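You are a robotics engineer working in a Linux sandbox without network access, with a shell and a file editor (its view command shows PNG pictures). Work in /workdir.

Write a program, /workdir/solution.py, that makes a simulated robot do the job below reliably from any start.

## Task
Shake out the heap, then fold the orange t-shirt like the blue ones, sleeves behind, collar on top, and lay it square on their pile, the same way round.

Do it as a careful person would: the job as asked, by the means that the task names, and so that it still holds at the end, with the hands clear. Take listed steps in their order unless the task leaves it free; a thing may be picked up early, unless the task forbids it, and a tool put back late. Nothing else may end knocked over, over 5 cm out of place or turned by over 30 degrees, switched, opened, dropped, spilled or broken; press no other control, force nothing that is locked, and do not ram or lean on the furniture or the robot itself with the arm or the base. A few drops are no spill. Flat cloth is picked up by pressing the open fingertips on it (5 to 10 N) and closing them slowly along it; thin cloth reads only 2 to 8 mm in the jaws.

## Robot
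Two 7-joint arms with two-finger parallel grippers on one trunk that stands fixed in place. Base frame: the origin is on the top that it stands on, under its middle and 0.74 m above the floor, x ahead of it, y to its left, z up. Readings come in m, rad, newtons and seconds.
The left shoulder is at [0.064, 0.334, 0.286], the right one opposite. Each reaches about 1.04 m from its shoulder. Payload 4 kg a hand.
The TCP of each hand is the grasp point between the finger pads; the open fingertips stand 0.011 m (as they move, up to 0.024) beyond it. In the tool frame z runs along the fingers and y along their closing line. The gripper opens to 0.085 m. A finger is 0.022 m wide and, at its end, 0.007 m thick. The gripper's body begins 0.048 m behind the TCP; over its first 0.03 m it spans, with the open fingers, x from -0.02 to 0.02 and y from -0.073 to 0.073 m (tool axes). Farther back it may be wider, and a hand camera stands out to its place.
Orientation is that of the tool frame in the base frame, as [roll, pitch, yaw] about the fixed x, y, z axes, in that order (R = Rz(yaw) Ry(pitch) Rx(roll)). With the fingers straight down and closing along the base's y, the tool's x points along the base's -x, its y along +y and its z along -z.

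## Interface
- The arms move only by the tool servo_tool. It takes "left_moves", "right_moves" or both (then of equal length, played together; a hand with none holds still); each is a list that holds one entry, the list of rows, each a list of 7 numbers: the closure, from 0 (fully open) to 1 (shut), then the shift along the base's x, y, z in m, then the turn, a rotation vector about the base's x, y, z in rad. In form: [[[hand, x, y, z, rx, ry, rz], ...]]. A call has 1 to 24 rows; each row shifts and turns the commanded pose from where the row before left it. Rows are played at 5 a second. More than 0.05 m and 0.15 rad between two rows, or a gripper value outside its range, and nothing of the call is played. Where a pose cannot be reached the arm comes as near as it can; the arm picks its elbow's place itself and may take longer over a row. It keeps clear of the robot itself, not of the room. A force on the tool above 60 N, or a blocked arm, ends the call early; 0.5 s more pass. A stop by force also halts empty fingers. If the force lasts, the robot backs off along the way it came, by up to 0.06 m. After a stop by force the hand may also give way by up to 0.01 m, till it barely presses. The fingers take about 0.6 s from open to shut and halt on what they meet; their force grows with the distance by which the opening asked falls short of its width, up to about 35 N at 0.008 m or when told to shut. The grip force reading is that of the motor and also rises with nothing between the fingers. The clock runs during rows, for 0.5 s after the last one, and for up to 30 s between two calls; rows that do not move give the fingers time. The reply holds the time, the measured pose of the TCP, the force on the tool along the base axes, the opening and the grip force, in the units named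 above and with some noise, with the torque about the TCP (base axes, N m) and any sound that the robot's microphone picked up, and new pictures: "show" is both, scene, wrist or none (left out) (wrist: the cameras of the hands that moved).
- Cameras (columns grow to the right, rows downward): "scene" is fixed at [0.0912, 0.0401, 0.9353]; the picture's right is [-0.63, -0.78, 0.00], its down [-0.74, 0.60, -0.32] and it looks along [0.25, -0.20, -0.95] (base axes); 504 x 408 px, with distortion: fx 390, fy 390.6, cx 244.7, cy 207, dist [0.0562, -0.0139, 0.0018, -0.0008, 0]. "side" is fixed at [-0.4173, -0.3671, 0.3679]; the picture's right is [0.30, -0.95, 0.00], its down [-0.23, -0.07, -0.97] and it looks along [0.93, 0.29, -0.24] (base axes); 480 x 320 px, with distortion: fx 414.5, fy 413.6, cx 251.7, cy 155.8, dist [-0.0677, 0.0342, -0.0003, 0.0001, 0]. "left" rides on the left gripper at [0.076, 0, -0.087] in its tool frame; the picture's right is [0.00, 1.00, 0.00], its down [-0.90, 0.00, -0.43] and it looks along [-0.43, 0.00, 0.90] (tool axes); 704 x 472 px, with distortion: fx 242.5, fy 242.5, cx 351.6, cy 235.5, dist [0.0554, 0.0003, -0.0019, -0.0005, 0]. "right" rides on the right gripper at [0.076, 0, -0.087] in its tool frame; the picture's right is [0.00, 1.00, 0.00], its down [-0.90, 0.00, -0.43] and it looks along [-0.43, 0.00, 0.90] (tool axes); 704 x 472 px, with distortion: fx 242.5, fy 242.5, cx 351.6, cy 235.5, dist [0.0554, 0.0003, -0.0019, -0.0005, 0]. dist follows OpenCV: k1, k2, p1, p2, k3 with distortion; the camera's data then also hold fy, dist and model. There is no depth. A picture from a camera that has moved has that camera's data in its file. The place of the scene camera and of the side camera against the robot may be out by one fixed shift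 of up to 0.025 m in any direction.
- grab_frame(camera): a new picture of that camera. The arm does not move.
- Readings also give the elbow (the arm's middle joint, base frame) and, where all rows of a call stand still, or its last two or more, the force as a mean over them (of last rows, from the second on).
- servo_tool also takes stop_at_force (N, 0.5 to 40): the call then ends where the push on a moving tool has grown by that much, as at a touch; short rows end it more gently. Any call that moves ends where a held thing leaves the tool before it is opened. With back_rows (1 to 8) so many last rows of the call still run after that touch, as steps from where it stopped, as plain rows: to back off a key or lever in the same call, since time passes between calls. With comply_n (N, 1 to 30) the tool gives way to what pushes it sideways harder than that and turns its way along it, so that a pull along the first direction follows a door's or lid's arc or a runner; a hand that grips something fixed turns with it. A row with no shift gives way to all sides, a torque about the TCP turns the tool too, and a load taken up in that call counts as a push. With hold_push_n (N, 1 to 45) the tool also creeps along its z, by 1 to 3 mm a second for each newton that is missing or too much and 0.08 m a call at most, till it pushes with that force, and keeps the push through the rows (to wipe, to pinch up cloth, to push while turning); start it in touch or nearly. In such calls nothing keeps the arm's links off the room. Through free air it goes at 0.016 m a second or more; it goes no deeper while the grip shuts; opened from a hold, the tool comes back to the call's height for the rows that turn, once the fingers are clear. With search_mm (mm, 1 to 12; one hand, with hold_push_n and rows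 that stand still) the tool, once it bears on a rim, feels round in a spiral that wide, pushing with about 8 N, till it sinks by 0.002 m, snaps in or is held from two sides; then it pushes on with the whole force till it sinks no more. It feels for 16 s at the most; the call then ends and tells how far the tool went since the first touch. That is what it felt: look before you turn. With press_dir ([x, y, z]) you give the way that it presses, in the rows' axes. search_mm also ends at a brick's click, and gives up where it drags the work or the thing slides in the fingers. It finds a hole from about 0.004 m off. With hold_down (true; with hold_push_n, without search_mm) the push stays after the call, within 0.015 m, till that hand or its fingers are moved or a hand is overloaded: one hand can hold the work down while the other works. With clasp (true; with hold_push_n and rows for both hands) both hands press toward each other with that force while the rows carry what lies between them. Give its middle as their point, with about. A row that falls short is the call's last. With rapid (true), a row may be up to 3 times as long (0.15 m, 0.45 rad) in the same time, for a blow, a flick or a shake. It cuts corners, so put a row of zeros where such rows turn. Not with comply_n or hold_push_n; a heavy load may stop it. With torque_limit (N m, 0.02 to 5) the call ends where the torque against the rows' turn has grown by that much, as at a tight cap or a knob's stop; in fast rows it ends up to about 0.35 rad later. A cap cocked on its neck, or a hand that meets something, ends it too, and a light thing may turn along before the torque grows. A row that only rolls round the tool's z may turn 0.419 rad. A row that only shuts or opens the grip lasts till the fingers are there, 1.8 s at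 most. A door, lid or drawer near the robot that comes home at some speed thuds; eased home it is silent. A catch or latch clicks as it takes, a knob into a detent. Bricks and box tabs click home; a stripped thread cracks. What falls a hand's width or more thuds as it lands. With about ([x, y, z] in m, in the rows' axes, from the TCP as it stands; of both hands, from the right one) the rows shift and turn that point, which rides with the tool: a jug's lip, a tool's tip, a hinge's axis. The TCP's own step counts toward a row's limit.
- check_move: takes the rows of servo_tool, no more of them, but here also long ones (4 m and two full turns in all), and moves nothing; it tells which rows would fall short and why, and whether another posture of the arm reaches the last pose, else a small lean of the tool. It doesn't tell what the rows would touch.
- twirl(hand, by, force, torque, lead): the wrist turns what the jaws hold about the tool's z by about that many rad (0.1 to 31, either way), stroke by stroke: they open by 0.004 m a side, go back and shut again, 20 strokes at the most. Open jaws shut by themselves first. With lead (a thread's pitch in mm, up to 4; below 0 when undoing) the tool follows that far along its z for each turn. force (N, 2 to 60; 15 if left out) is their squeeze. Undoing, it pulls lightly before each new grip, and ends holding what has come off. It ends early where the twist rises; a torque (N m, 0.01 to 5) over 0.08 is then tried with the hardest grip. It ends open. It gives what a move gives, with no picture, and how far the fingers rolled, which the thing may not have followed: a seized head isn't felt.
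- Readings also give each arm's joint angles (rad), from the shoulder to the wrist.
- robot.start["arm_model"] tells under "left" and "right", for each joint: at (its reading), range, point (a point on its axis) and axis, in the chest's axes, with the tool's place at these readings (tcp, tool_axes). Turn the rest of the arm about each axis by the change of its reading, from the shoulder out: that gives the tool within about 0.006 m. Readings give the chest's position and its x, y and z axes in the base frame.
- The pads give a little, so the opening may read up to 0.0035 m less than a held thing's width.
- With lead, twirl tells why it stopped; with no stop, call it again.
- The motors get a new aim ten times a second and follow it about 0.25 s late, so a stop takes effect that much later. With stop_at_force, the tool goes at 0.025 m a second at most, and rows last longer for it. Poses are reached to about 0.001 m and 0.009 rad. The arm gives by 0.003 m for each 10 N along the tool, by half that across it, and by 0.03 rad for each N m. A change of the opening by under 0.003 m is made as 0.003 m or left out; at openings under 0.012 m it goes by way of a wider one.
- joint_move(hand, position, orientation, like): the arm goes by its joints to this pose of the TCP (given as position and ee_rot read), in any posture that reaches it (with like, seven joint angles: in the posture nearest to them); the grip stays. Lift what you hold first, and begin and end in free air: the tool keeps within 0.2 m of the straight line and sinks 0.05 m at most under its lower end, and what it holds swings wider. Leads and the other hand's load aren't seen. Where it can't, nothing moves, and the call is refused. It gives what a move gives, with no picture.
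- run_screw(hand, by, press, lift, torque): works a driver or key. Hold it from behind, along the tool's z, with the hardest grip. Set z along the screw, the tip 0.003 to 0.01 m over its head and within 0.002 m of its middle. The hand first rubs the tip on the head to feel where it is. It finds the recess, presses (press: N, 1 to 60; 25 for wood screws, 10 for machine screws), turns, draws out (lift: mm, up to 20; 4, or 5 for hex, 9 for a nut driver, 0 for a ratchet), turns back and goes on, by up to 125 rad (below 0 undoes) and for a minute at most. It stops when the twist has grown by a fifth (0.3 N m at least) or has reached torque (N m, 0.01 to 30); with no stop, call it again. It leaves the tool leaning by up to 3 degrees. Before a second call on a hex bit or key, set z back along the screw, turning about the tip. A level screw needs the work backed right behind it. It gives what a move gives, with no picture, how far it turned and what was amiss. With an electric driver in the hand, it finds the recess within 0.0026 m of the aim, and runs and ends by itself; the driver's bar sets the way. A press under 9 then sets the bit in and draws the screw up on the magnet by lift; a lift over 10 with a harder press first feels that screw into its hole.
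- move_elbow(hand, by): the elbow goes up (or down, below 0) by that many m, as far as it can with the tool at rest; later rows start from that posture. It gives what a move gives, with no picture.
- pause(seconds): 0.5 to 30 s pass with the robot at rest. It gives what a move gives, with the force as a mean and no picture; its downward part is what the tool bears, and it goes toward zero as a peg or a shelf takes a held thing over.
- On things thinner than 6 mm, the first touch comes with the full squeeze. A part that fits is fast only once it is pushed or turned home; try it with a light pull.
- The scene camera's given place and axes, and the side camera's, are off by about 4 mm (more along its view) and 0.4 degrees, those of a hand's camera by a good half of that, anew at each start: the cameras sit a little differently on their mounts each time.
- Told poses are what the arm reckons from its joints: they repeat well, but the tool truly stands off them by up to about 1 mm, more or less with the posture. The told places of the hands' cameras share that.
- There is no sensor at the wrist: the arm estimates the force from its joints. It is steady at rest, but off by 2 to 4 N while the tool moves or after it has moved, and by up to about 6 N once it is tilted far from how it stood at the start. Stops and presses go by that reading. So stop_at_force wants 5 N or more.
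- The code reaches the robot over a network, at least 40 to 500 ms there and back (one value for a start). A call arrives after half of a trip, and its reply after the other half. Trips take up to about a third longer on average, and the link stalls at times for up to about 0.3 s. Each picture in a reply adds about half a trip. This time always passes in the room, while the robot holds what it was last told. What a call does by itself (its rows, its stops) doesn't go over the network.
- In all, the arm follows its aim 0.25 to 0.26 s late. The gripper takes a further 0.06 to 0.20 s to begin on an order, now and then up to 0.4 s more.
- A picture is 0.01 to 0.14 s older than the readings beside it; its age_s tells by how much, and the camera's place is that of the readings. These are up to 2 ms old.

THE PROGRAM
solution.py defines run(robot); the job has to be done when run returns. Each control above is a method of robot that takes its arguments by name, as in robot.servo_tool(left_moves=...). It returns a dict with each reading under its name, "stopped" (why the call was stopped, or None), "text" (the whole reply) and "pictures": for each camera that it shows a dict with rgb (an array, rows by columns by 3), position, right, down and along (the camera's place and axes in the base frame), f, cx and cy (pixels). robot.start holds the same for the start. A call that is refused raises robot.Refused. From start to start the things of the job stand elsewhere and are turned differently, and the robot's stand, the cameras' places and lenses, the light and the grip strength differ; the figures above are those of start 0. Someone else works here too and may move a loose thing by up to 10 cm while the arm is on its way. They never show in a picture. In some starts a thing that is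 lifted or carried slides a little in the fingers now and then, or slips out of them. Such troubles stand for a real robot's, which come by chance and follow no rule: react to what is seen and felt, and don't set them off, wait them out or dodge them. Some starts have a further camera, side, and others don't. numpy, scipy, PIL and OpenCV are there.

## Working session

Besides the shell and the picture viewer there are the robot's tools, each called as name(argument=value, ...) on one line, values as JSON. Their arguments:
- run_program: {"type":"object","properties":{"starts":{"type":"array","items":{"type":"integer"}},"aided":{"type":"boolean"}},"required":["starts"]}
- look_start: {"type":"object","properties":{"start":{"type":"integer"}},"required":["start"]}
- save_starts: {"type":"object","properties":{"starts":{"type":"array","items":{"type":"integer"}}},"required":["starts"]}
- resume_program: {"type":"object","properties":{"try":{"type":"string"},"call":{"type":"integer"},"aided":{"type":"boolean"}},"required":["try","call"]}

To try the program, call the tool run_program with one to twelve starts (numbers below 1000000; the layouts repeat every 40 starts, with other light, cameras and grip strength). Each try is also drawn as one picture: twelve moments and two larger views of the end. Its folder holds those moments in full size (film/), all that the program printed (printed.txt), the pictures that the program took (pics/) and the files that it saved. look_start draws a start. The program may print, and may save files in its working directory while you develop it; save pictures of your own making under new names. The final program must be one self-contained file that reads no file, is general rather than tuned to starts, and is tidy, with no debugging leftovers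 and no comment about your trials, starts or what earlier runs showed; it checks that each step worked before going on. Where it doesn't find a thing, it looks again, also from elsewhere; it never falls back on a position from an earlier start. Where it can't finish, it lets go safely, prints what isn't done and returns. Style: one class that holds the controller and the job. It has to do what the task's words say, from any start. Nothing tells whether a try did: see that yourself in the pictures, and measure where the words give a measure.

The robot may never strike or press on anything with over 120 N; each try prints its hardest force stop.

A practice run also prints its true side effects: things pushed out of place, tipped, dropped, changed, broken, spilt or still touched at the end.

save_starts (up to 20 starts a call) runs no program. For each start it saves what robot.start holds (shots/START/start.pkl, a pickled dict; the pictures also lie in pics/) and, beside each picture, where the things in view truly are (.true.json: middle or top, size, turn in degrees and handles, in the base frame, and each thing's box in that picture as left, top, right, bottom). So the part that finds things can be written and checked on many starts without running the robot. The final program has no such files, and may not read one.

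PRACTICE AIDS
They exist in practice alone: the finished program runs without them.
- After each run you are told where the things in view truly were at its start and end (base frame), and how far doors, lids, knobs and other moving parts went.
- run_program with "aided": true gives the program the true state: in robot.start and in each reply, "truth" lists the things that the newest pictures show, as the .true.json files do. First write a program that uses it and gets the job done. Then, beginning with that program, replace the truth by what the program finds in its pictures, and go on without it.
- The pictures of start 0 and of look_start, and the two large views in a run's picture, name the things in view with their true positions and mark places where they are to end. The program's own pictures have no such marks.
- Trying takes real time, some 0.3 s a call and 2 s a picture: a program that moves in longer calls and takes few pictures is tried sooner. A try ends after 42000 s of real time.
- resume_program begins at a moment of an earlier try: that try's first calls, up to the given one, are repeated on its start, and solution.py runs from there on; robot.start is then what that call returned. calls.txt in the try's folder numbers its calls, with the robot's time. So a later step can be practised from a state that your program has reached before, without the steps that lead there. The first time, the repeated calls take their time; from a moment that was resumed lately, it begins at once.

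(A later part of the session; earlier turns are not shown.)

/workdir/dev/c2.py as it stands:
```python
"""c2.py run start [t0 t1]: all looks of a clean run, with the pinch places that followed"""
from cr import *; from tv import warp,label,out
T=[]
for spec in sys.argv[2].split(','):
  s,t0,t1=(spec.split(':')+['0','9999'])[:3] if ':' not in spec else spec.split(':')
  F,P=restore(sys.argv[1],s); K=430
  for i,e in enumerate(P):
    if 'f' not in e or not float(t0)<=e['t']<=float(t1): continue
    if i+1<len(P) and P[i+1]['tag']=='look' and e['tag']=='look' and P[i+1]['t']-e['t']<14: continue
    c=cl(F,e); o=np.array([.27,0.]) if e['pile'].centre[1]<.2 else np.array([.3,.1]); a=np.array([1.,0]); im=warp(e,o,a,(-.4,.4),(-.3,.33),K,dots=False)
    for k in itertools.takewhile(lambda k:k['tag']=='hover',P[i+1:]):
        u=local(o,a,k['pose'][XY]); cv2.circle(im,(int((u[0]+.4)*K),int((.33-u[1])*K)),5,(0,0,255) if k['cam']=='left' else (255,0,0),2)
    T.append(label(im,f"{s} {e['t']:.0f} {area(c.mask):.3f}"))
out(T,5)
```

View /workdir/v/a.png

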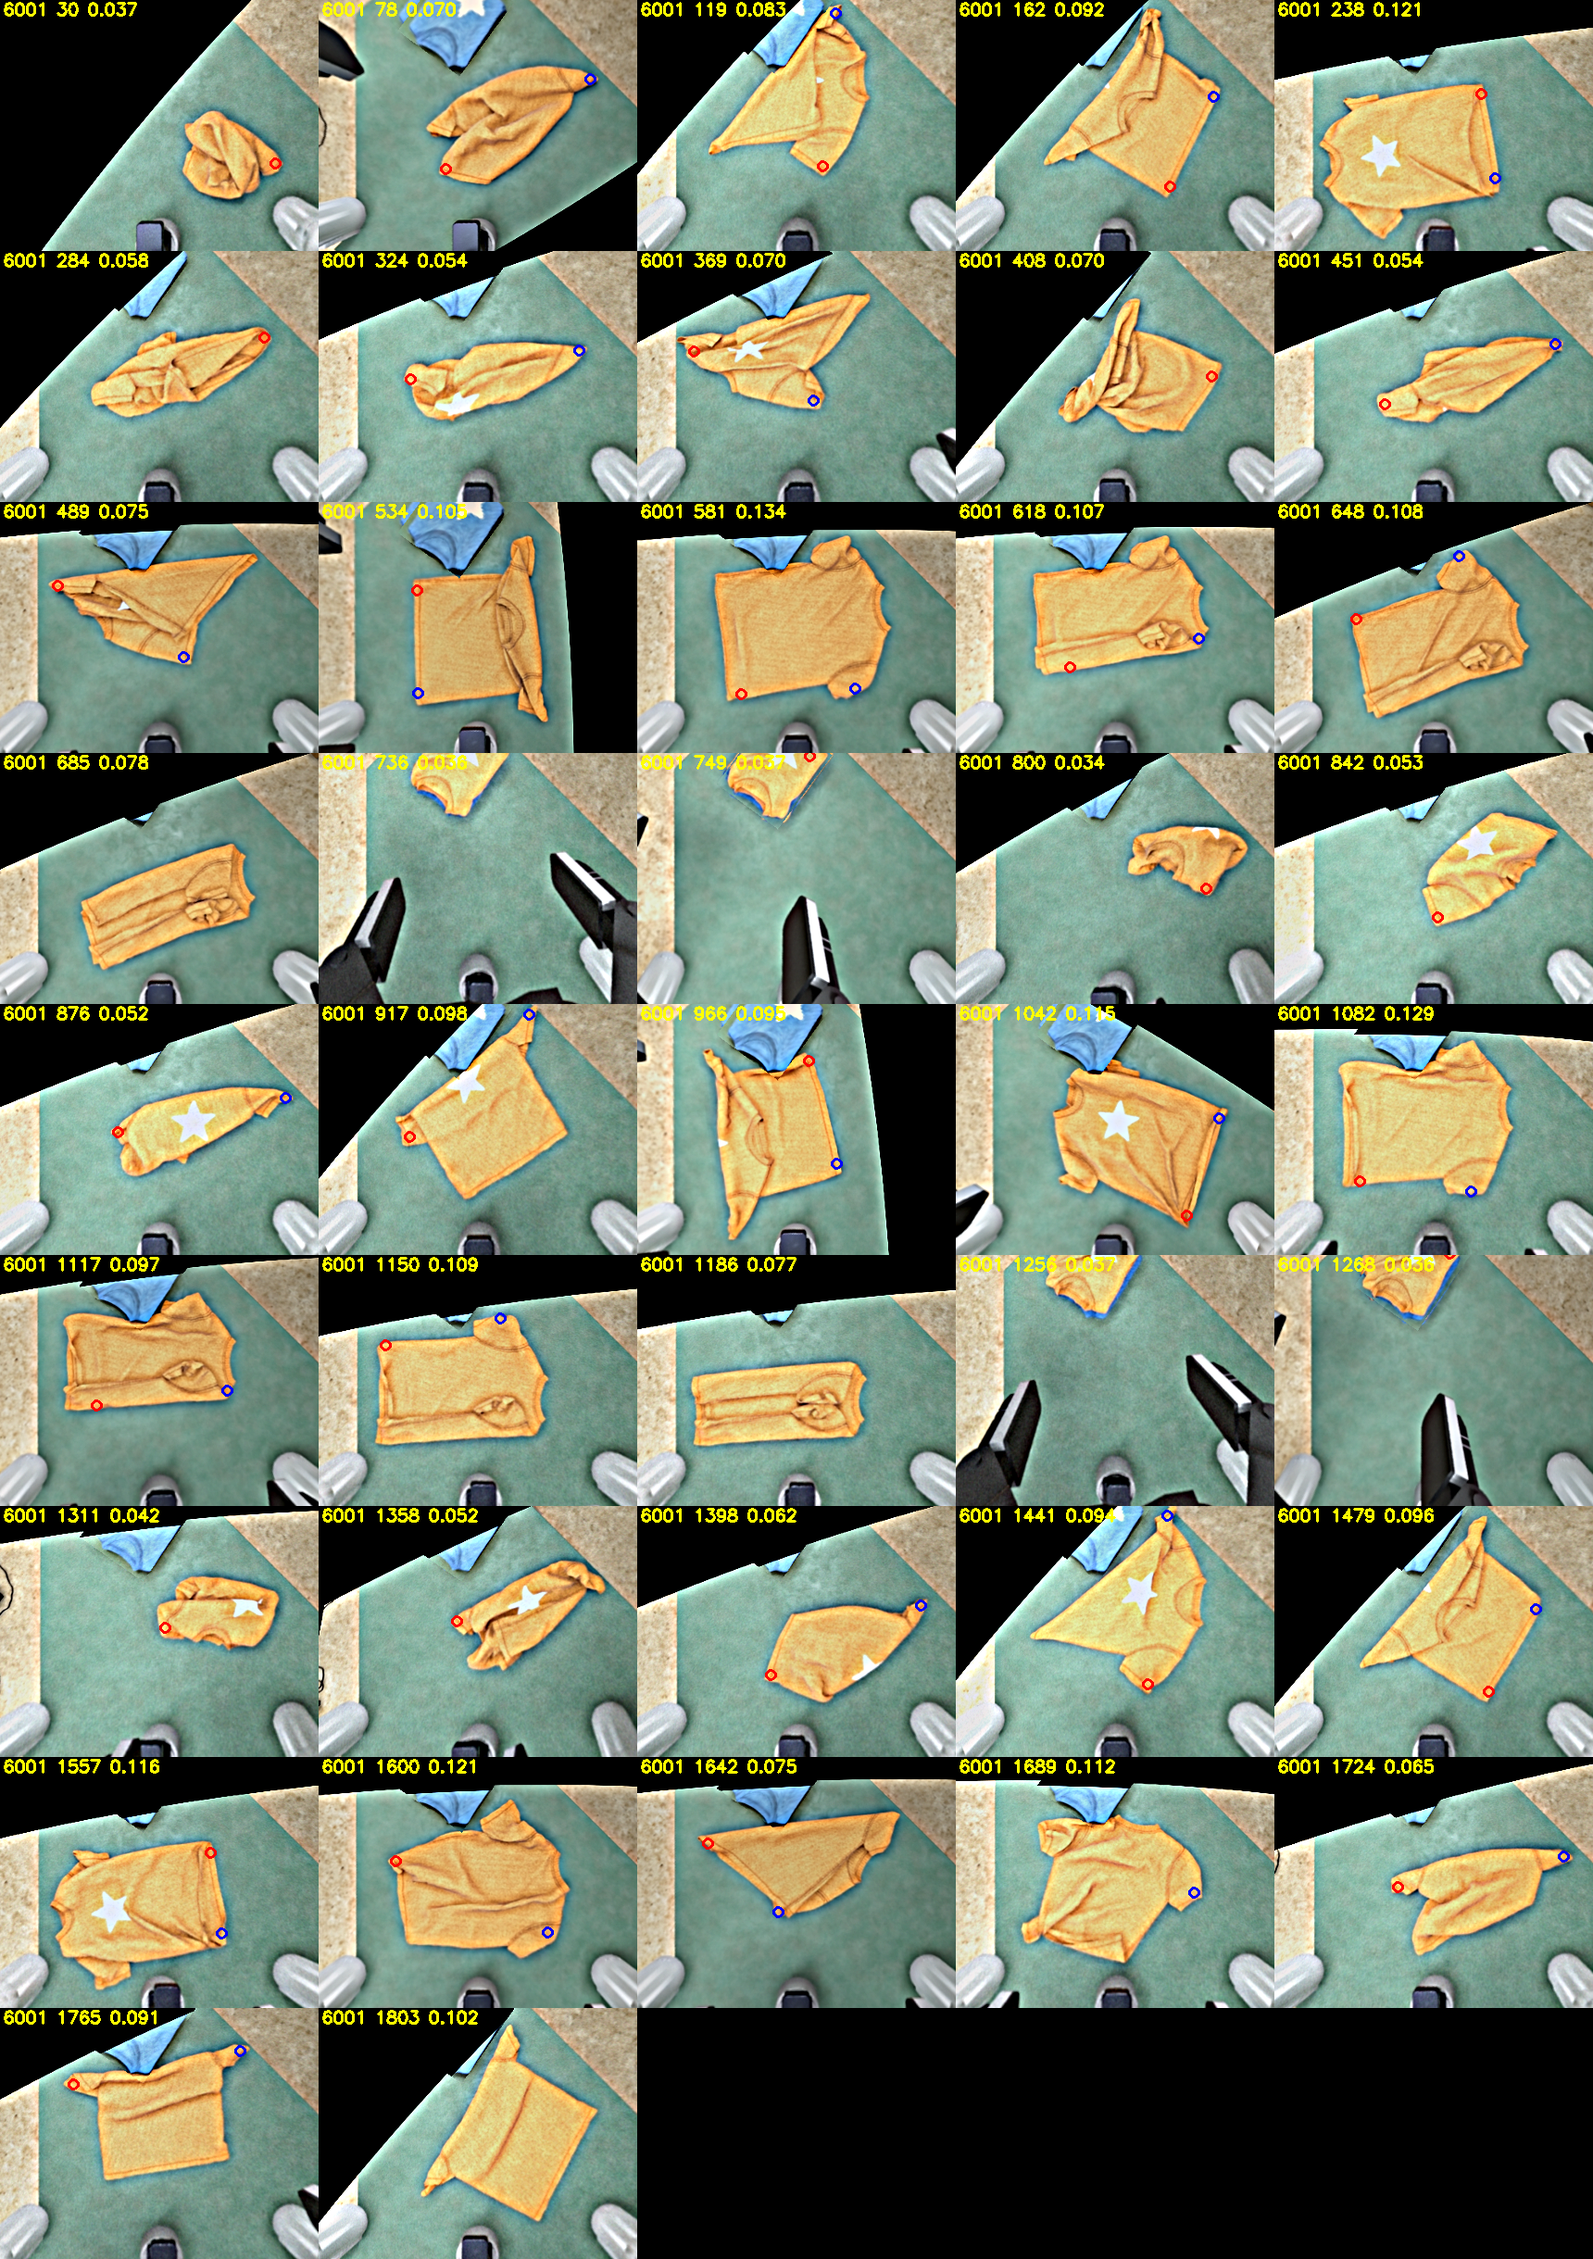

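```bash
cd /workdir/dev; python3 c2.py 016 6002:0:880,6005:400:1700
```

```text
(no output)
```

View /workdir/v/a.png

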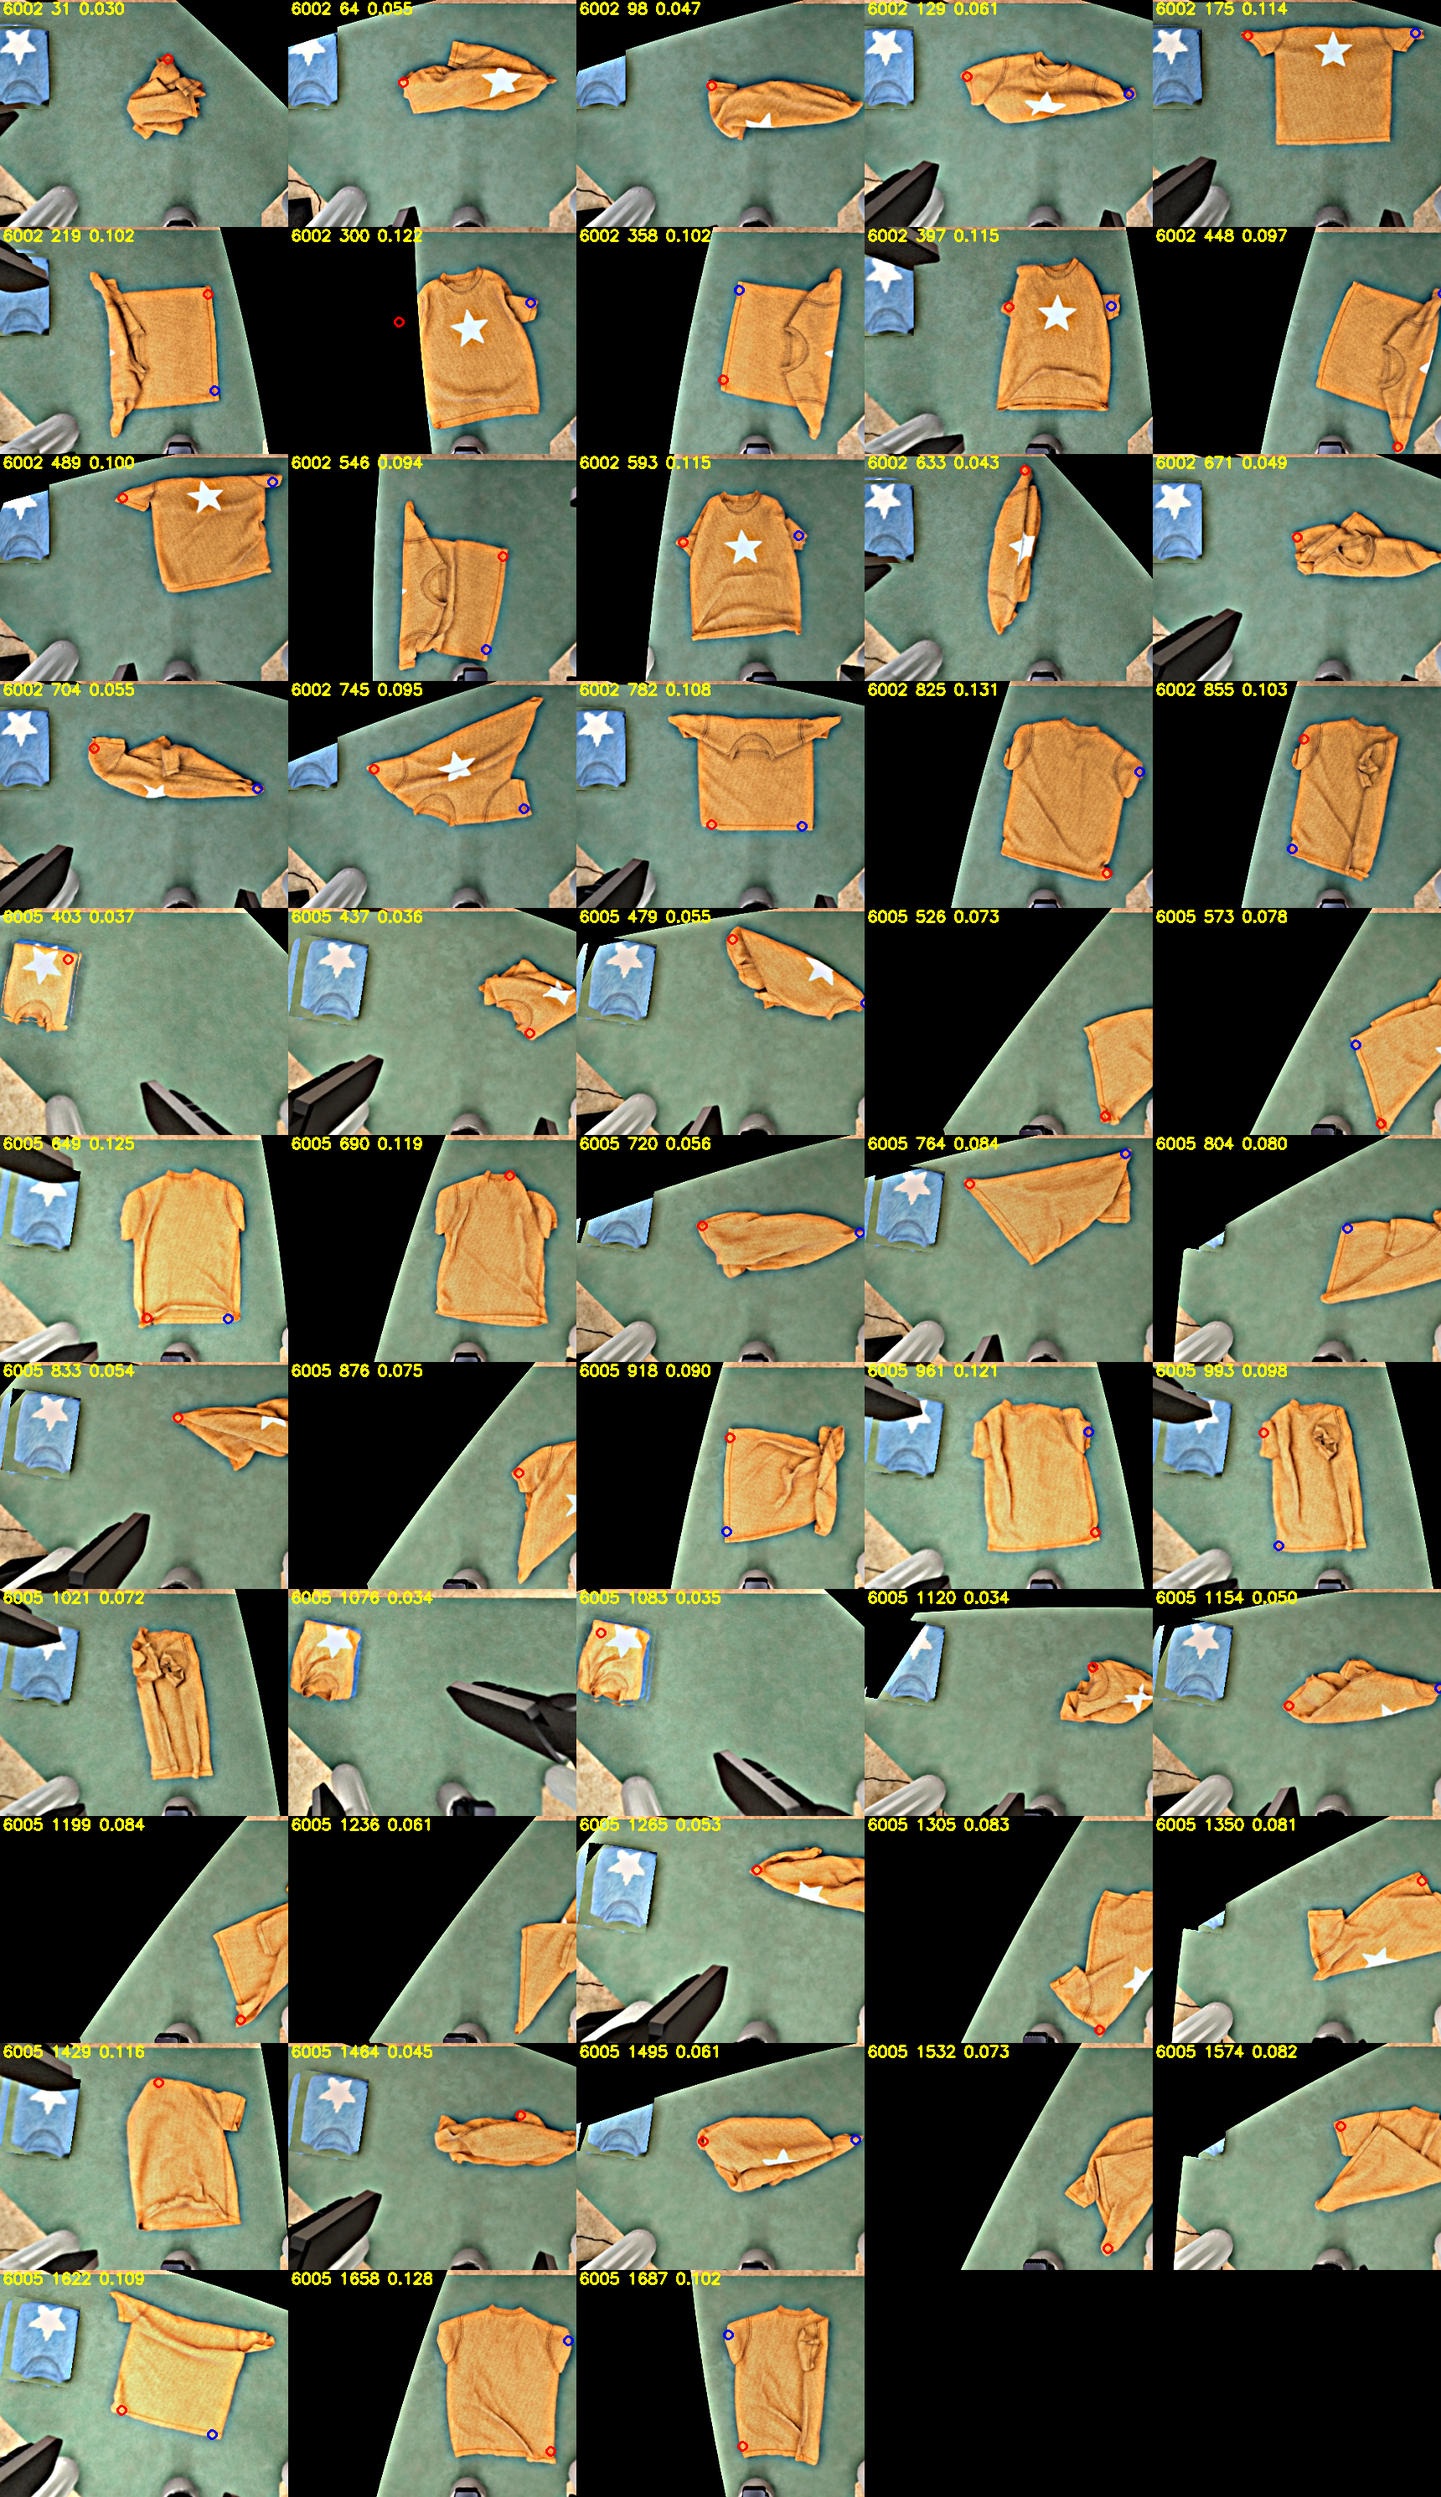

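```bash
cd /workdir; ls; wc -l dev/p/*; cat dev/p/1_head.py
```

```text
dev
pics
runs
shots
solution.py
start0
v
  255 dev/p/1_head.py
  283 dev/p/2_motion.py
  414 dev/p/3_vision.py
  192 dev/p/4_plan.py
  188 dev/p/5_hand.py
  475 dev/p/6_job.py
 1807 total
"""Shake out a heaped t-shirt, fold it like the ones on the pile and lay it on them.

The heap is drawn out by its ends, then laid down by the sleeves and by the hem till it
lies flat and face down. Its sides are folded in. Hung from its shoulders, it is then
laid on the pile hem first, out to the far edge and back, so that the collar ends on top.
"""
import itertools
import re
from collections import namedtuple

import cv2
import numpy as np
from numpy.linalg import norm
from scipy import ndimage
from scipy.spatial.distance import cdist
from scipy.spatial.transform import Rotation

# The arms. Lengths are in m and angles in rad, in the base frame.
HANDS = ("left", "right")
ORDERS = (HANDS, HANDS[::-1])
OTHER = {"left": "right", "right": "left"}
SIDE = {"left": 1, "right": -1}
SHOULDER = {hand: np.array([0.06, 0.33 * SIDE[hand], 0.2857]) for hand in HANDS}
UPPER_ARM, FOREARM, HAND = 0.4208, 0.3143, 0.3095
CAMERA_OUT, CAMERA_UP = 0.076, 0.087
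OPEN = 0.085
HELD = 0.0012
YAW_RANGE = 2.7
IMPOSSIBLE = 120
TIME_LIMIT, LAST_RESTART = 1800, 1450

# A pose is the TCP's place, the heading of the hand camera's side, the tilt of the
# wrist from the vertical as a vector along the table, and the opening of the jaws.
XY, XYZ, Z, YAW, LEAN, GAP = slice(0, 2), slice(0, 3), 2, 3, slice(4, 6), 6
LEANS = np.array([lean for lean in itertools.product(np.arange(-7, 8) * 0.13, repeat=2)
                  if norm(lean) < 0.95])

# Balls that cover a hand: towards its camera, across the jaws, towards the wrist, radius.
HAND_BALLS = np.array([
    (0, 0, 0, 0.018), (0, 0.03, 0.05, 0.026), (0, -0.03, 0.05, 0.026), (0, 0, 0.09, 0.042),
    (0, 0, 0.14, 0.042), (0, 0, 0.2, 0.04), (0, 0, 0.255, 0.043), (0, 0, 0.31, 0.058),
    (0.078, 0, 0.095, 0.025), (0.055, 0.022, 0.165, 0.028), (0.055, -0.022, 0.165, 0.028)])
ARM_RADII = np.r_[HAND_BALLS[:, 3], 0.046, 0.05, 0.056, 0.08, 0.058, 0.054, 0.05, 0.05]
IN_HAND, IN_UPPER_ARM = slice(0, len(HAND_BALLS)), slice(-3, None)

# Balls that cover the camera post and the foot of each arm: x, y, z, radius.
POST = np.array([(0, 0, 0.02, 0.046)]
                + [(x, 0, 0.09, 0.025) for x in np.arange(-0.09, 0.07, 0.0375)]
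                + [(-0.28 * (z - 0.1), 0, z, 0.024) for z in np.arange(0.14, 0.85, 0.05)])
FEET = np.array([(*SHOULDER[hand][XY], z, radius) for hand in HANDS
                 for z, radius in ((0.04, 0.05), (0.11, 0.05), (0.18, 0.05), (0.2857, 0.065))])
STAND = np.r_[POST, FEET]
UPRIGHTS = np.array([(0, 0), SHOULDER["left"][XY], SHOULDER["right"][XY]])

# The shirt lying flat, x across it and y from the hem to the collar.
HALF_WIDTH, LENGTH, STAR = 0.157, 0.42, np.array([0.0, 0.265])
HALF_OUTLINE = [(HALF_WIDTH, 0), (HALF_WIDTH, 0.255), (0.19, 0.248), (0.225, 0.335),
                (0.125, 0.385), (0.048, LENGTH), (0.02, 0.405)]
OUTLINE = np.array(HALF_OUTLINE + [(-x, y) for x, y in HALF_OUTLINE[::-1]])
RIM = np.concatenate([np.linspace(start, end, int(norm(end - start) / 0.006), endpoint=False)
                      for start, end in zip(OUTLINE, np.roll(OUTLINE, -1, 0))])
CORNERS = np.array([(-HALF_WIDTH, 0), (HALF_WIDTH, 0)])
CUFFS = np.array([(-0.215, 0.315), (0.215, 0.315)])
SHOULDER_GRIP = np.array([0.072, 0.352])

# The height of the pile, and how much of its width and length is too shaded to show blue.
PILE_HEIGHT, PILE_RIM = 0.042, np.array([0.004, 0.008])

# Pictures are redrawn as seen from above, on this grid.
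CELL = 0.002
GRID = np.stack(np.meshgrid(np.arange(-0.2, 0.8, CELL), np.arange(-0.7, 0.7, CELL),
                            indexing="ij"), -1)
UPRIGHT_DISTANCE = norm(GRID[..., None, :] - UPRIGHTS, axis=-1).min(-1)

# A place to pinch and the heading from it out of the cloth. At a tip the jaws close
# across that heading. At an edge they close along it, and only the outer finger moves.
# The leeway is how much farther in it may be pinched to spare the arm.
Spot = namedtuple("Spot", "point out at_edge gap leeway", defaults=(0.026,))
View = namedtuple("View", "rgb warmth seen table orange blue white")
Cloth = namedtuple("Cloth", "mask points outline star view")
Pile = namedtuple("Pile", "centre collar size")
Shape = namedtuple("Shape", "match face_up corners cuffs")
Flat = namedtuple("Flat", "hem ahead share")
Plan = namedtuple("Plan", "cost spots grasps choice")

# Where hands end a drag, its direction, and 1 or -1 as the first point is left or right.
Lay = namedtuple("Lay", "end drag side")
Laid = namedtuple("Laid", "hold lay")

# A way to hold the shirt and drag it down. It gives the most distance between the hands,
# the length that hangs, how far the held tips point ahead, and the sides allowed with their
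# costs. The rest is in the lay's axes, for side 1: the boxes that need free table (half
# width, front, rear, weight), and the pairs of points to be pinched later. These are tips
# unless the way out of their edge is given. If handed, the first is the left hand's.
Hold = namedtuple("Hold", "span drop splay sides boxes pairs")
Pair = namedtuple("Pair", "first second out handed", defaults=(None, False))
BY_ONE_TIP = Hold(
    0.0, 0.46, 1.57, sides=((1, 0),),
    boxes=((0.05, -0.05, -0.3, 0.1), (0.05, -0.33, -0.47, 0.3)),
    pairs=(Pair((0, 0), (0, -0.44)), Pair((0.04, 0), (0.04, -0.35)),
           Pair((-0.04, 0), (-0.04, -0.35))))
BY_A_FLAP = BY_ONE_TIP._replace(drop=0.45)
ROPES = (BY_ONE_TIP, BY_A_FLAP)
BY_THE_ENDS = Hold(
    0.5, 0.27, 0.0, sides=((1, 0), (-1, 0)),
    boxes=((0.235, 0.01, -0.1, 0.03), (0.13, -0.14, -0.29, 0.05)),
    pairs=(Pair((-0.22, -0.02), (0.1, -0.27)), Pair((-0.1, -0.27), (0.22, -0.02))))
BY_THE_SLEEVES = Hold(
    0.44, 0.3, 0.0, sides=((1, 0), (-1, 25)),
    boxes=((0.21, 0.01, -0.04, 0.02), (0.15, -0.08, -0.22, 0.03), (0.16, -0.27, -0.32, 0.2)),
    pairs=(Pair((-0.135, -0.27), (0.135, -0.27), (0, -1), True),))
BY_THE_HEM = Hold(
    0.305, 0.4, 0.8, sides=((-1, 0),),
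    boxes=((0.1, 0.02, -0.37, 0.3), (0.155, 0.02, -0.33, 0.06), (0.21, -0.25, -0.32, 0.02),
           (0.05, -0.395, -0.395, 0.3)),
    pairs=(Pair((0.13, 0), (0.175, -0.28), (1, 0)), Pair((-0.13, 0), (-0.175, -0.28), (-1, 0)),
           Pair((-0.072, -0.352), (0.072, -0.352), (0, -1), True)))
TO_CHANGE_HANDS = Hold(
    0.305, 0.4, 0.8, sides=((1, 30), (-1, 0)),
    boxes=((0.15, 0.02, -0.08, 0.2), (0.15, -0.12, -0.3, 0.02), (0.05, -0.38, -0.38, 0.02)),
    pairs=(Pair((-0.135, 0), (0.135, 0), (0, 1), True),))


class Setback(Exception):
    """A step did not have the effect that the next one needs."""


def wrap(angle):
    return (angle + np.pi) % (2 * np.pi) - np.pi


def unit(vector):
    return vector / np.maximum(norm(vector, axis=-1, keepdims=True), 1e-9)


def heading(vector):
    return np.arctan2(vector[..., 1], vector[..., 0])


def bearing(line):
    """The heading of a line from the right hand to the left, with no jump unless they cross."""
    return np.pi / 2 + wrap(heading(line) - np.pi / 2)


def towards(angle):
    return np.stack([np.cos(angle), np.sin(angle)], -1)


def left_of(vector):
    return np.stack([-vector[..., 1], vector[..., 0]], -1)


def place(origin, ahead, points):
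    """Base coordinates of points given as (to the right, ahead) from an origin."""
    points = np.asarray(points, float)
    return origin + points[..., 1:] * ahead - points[..., :1] * left_of(ahead)


def local(origin, ahead, points):
    """The inverse of place."""
    offset = points - origin
    return np.stack([-(offset * left_of(ahead)).sum(-1), (offset * ahead).sum(-1)], -1)


def excess(amount, scale):
    """A penalty for the part of an amount that lies above zero."""
    return (np.maximum(amount, 0) / scale) ** 2


def tangle(left, right):
    """A penalty for arms that come close, seen from above, with hands at these places."""
    shares = np.array([[0.4], [0.6], [0.8], [1]])
    left, right = (SHOULDER[hand][XY] + shares * (at[..., None, :] - SHOULDER[hand][XY])
                   for hand, at in zip(HANDS, (left, right)))
    return excess(0.125 - norm(left[..., None, :] - right[..., None, :, :], axis=-1)
                  .min((-1, -2)), 0.02)


def lookup(image, points):
    """The values of an image on the grid at places on the table."""
    index = np.rint((points - GRID[0, 0]) / CELL).astype(int)
    index = np.clip(index, 0, np.array(GRID.shape[:2]) - 1)
    return image[index[..., 0], index[..., 1]]


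def disc(radius):
    return cv2.getStructuringElement(cv2.MORPH_ELLIPSE, (2 * round(radius / CELL) + 1,) * 2)


def grown(mask, radius):
    return cv2.dilate(mask.astype(np.uint8), disc(radius)) > 0


def despeckled(mask, radius):
    return cv2.morphologyEx(mask.astype(np.uint8), cv2.MORPH_OPEN, disc(radius)) > 0


def largest(mask):
    labels, count = ndimage.label(mask)
    return labels == 1 + np.argmax(np.bincount(labels.ravel())[1:]) if count else mask


def hull(mask):
    filled = np.zeros(mask.shape, np.uint8)
    if mask.any():
        cv2.fillConvexPoly(filled, cv2.convexHull(cv2.findNonZero(mask.astype(np.uint8))), 1)
    return filled > 0


def area(mask):
    return np.count_nonzero(mask) * CELL ** 2


def fold_line(row):
    """How far from its middle the shirt is folded at a row. The hem end goes underneath."""
    return 0.086 + 0.02 * row


def pose(xy, z, yaw=0.0, lean=(0, 0), gap=OPEN):
    return np.r_[xy, z, yaw, lean, gap]


def moved(start, xy=None, z=None, yaw=None, lean=None, gap=None):
    """A copy of a pose, or of many, with some parts replaced."""
    result = np.array(start, float)
    for part, value in ((XY, xy), (Z, z), (YAW, yaw), (LEAN, lean), (GAP, gap)):
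        if value is not None:
            result[..., part] = value
    return result


def rotation(poses):
    yaw, lean = poses[..., YAW, None], poses[..., LEAN]
    tilt = Rotation.from_rotvec(np.concatenate([left_of(lean), 0 * yaw], -1))
    return tilt * Rotation.from_rotvec(yaw * [0, 0, 1]) * Rotation.from_rotvec([np.pi, 0, 0])


def fingertip(gap):
    """How far the fingertips stand beyond the TCP at an opening."""
    return np.sqrt(0.057 ** 2 - (gap / 2 - 0.006) ** 2) - 0.0327


def subdivided(starts, ways, step, turn):
    """Poses from the starts through the ways, no more than a step and a turn apart."""
    full = {hand: np.vstack([starts[hand], way]) for hand, way in ways.items()}
    counts = 0
    for way in full.values():
        change = np.diff(way, axis=0)
        tilt = norm(change[:, LEAN], axis=1)
        swing = np.hypot(abs(change[:, YAW]) + 0.45 * tilt, tilt)
        counts = np.maximum(counts, np.maximum(norm(change[:, XYZ], axis=1) / step, swing / turn))
    times = np.concatenate([index + np.linspace(0, 1, int(count) + 2)[1:]
                            for index, count in enumerate(counts)])
    return {hand: np.stack([np.interp(times, np.arange(len(way)), column) for column in way.T], 1)
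            for hand, way in full.items()}
```

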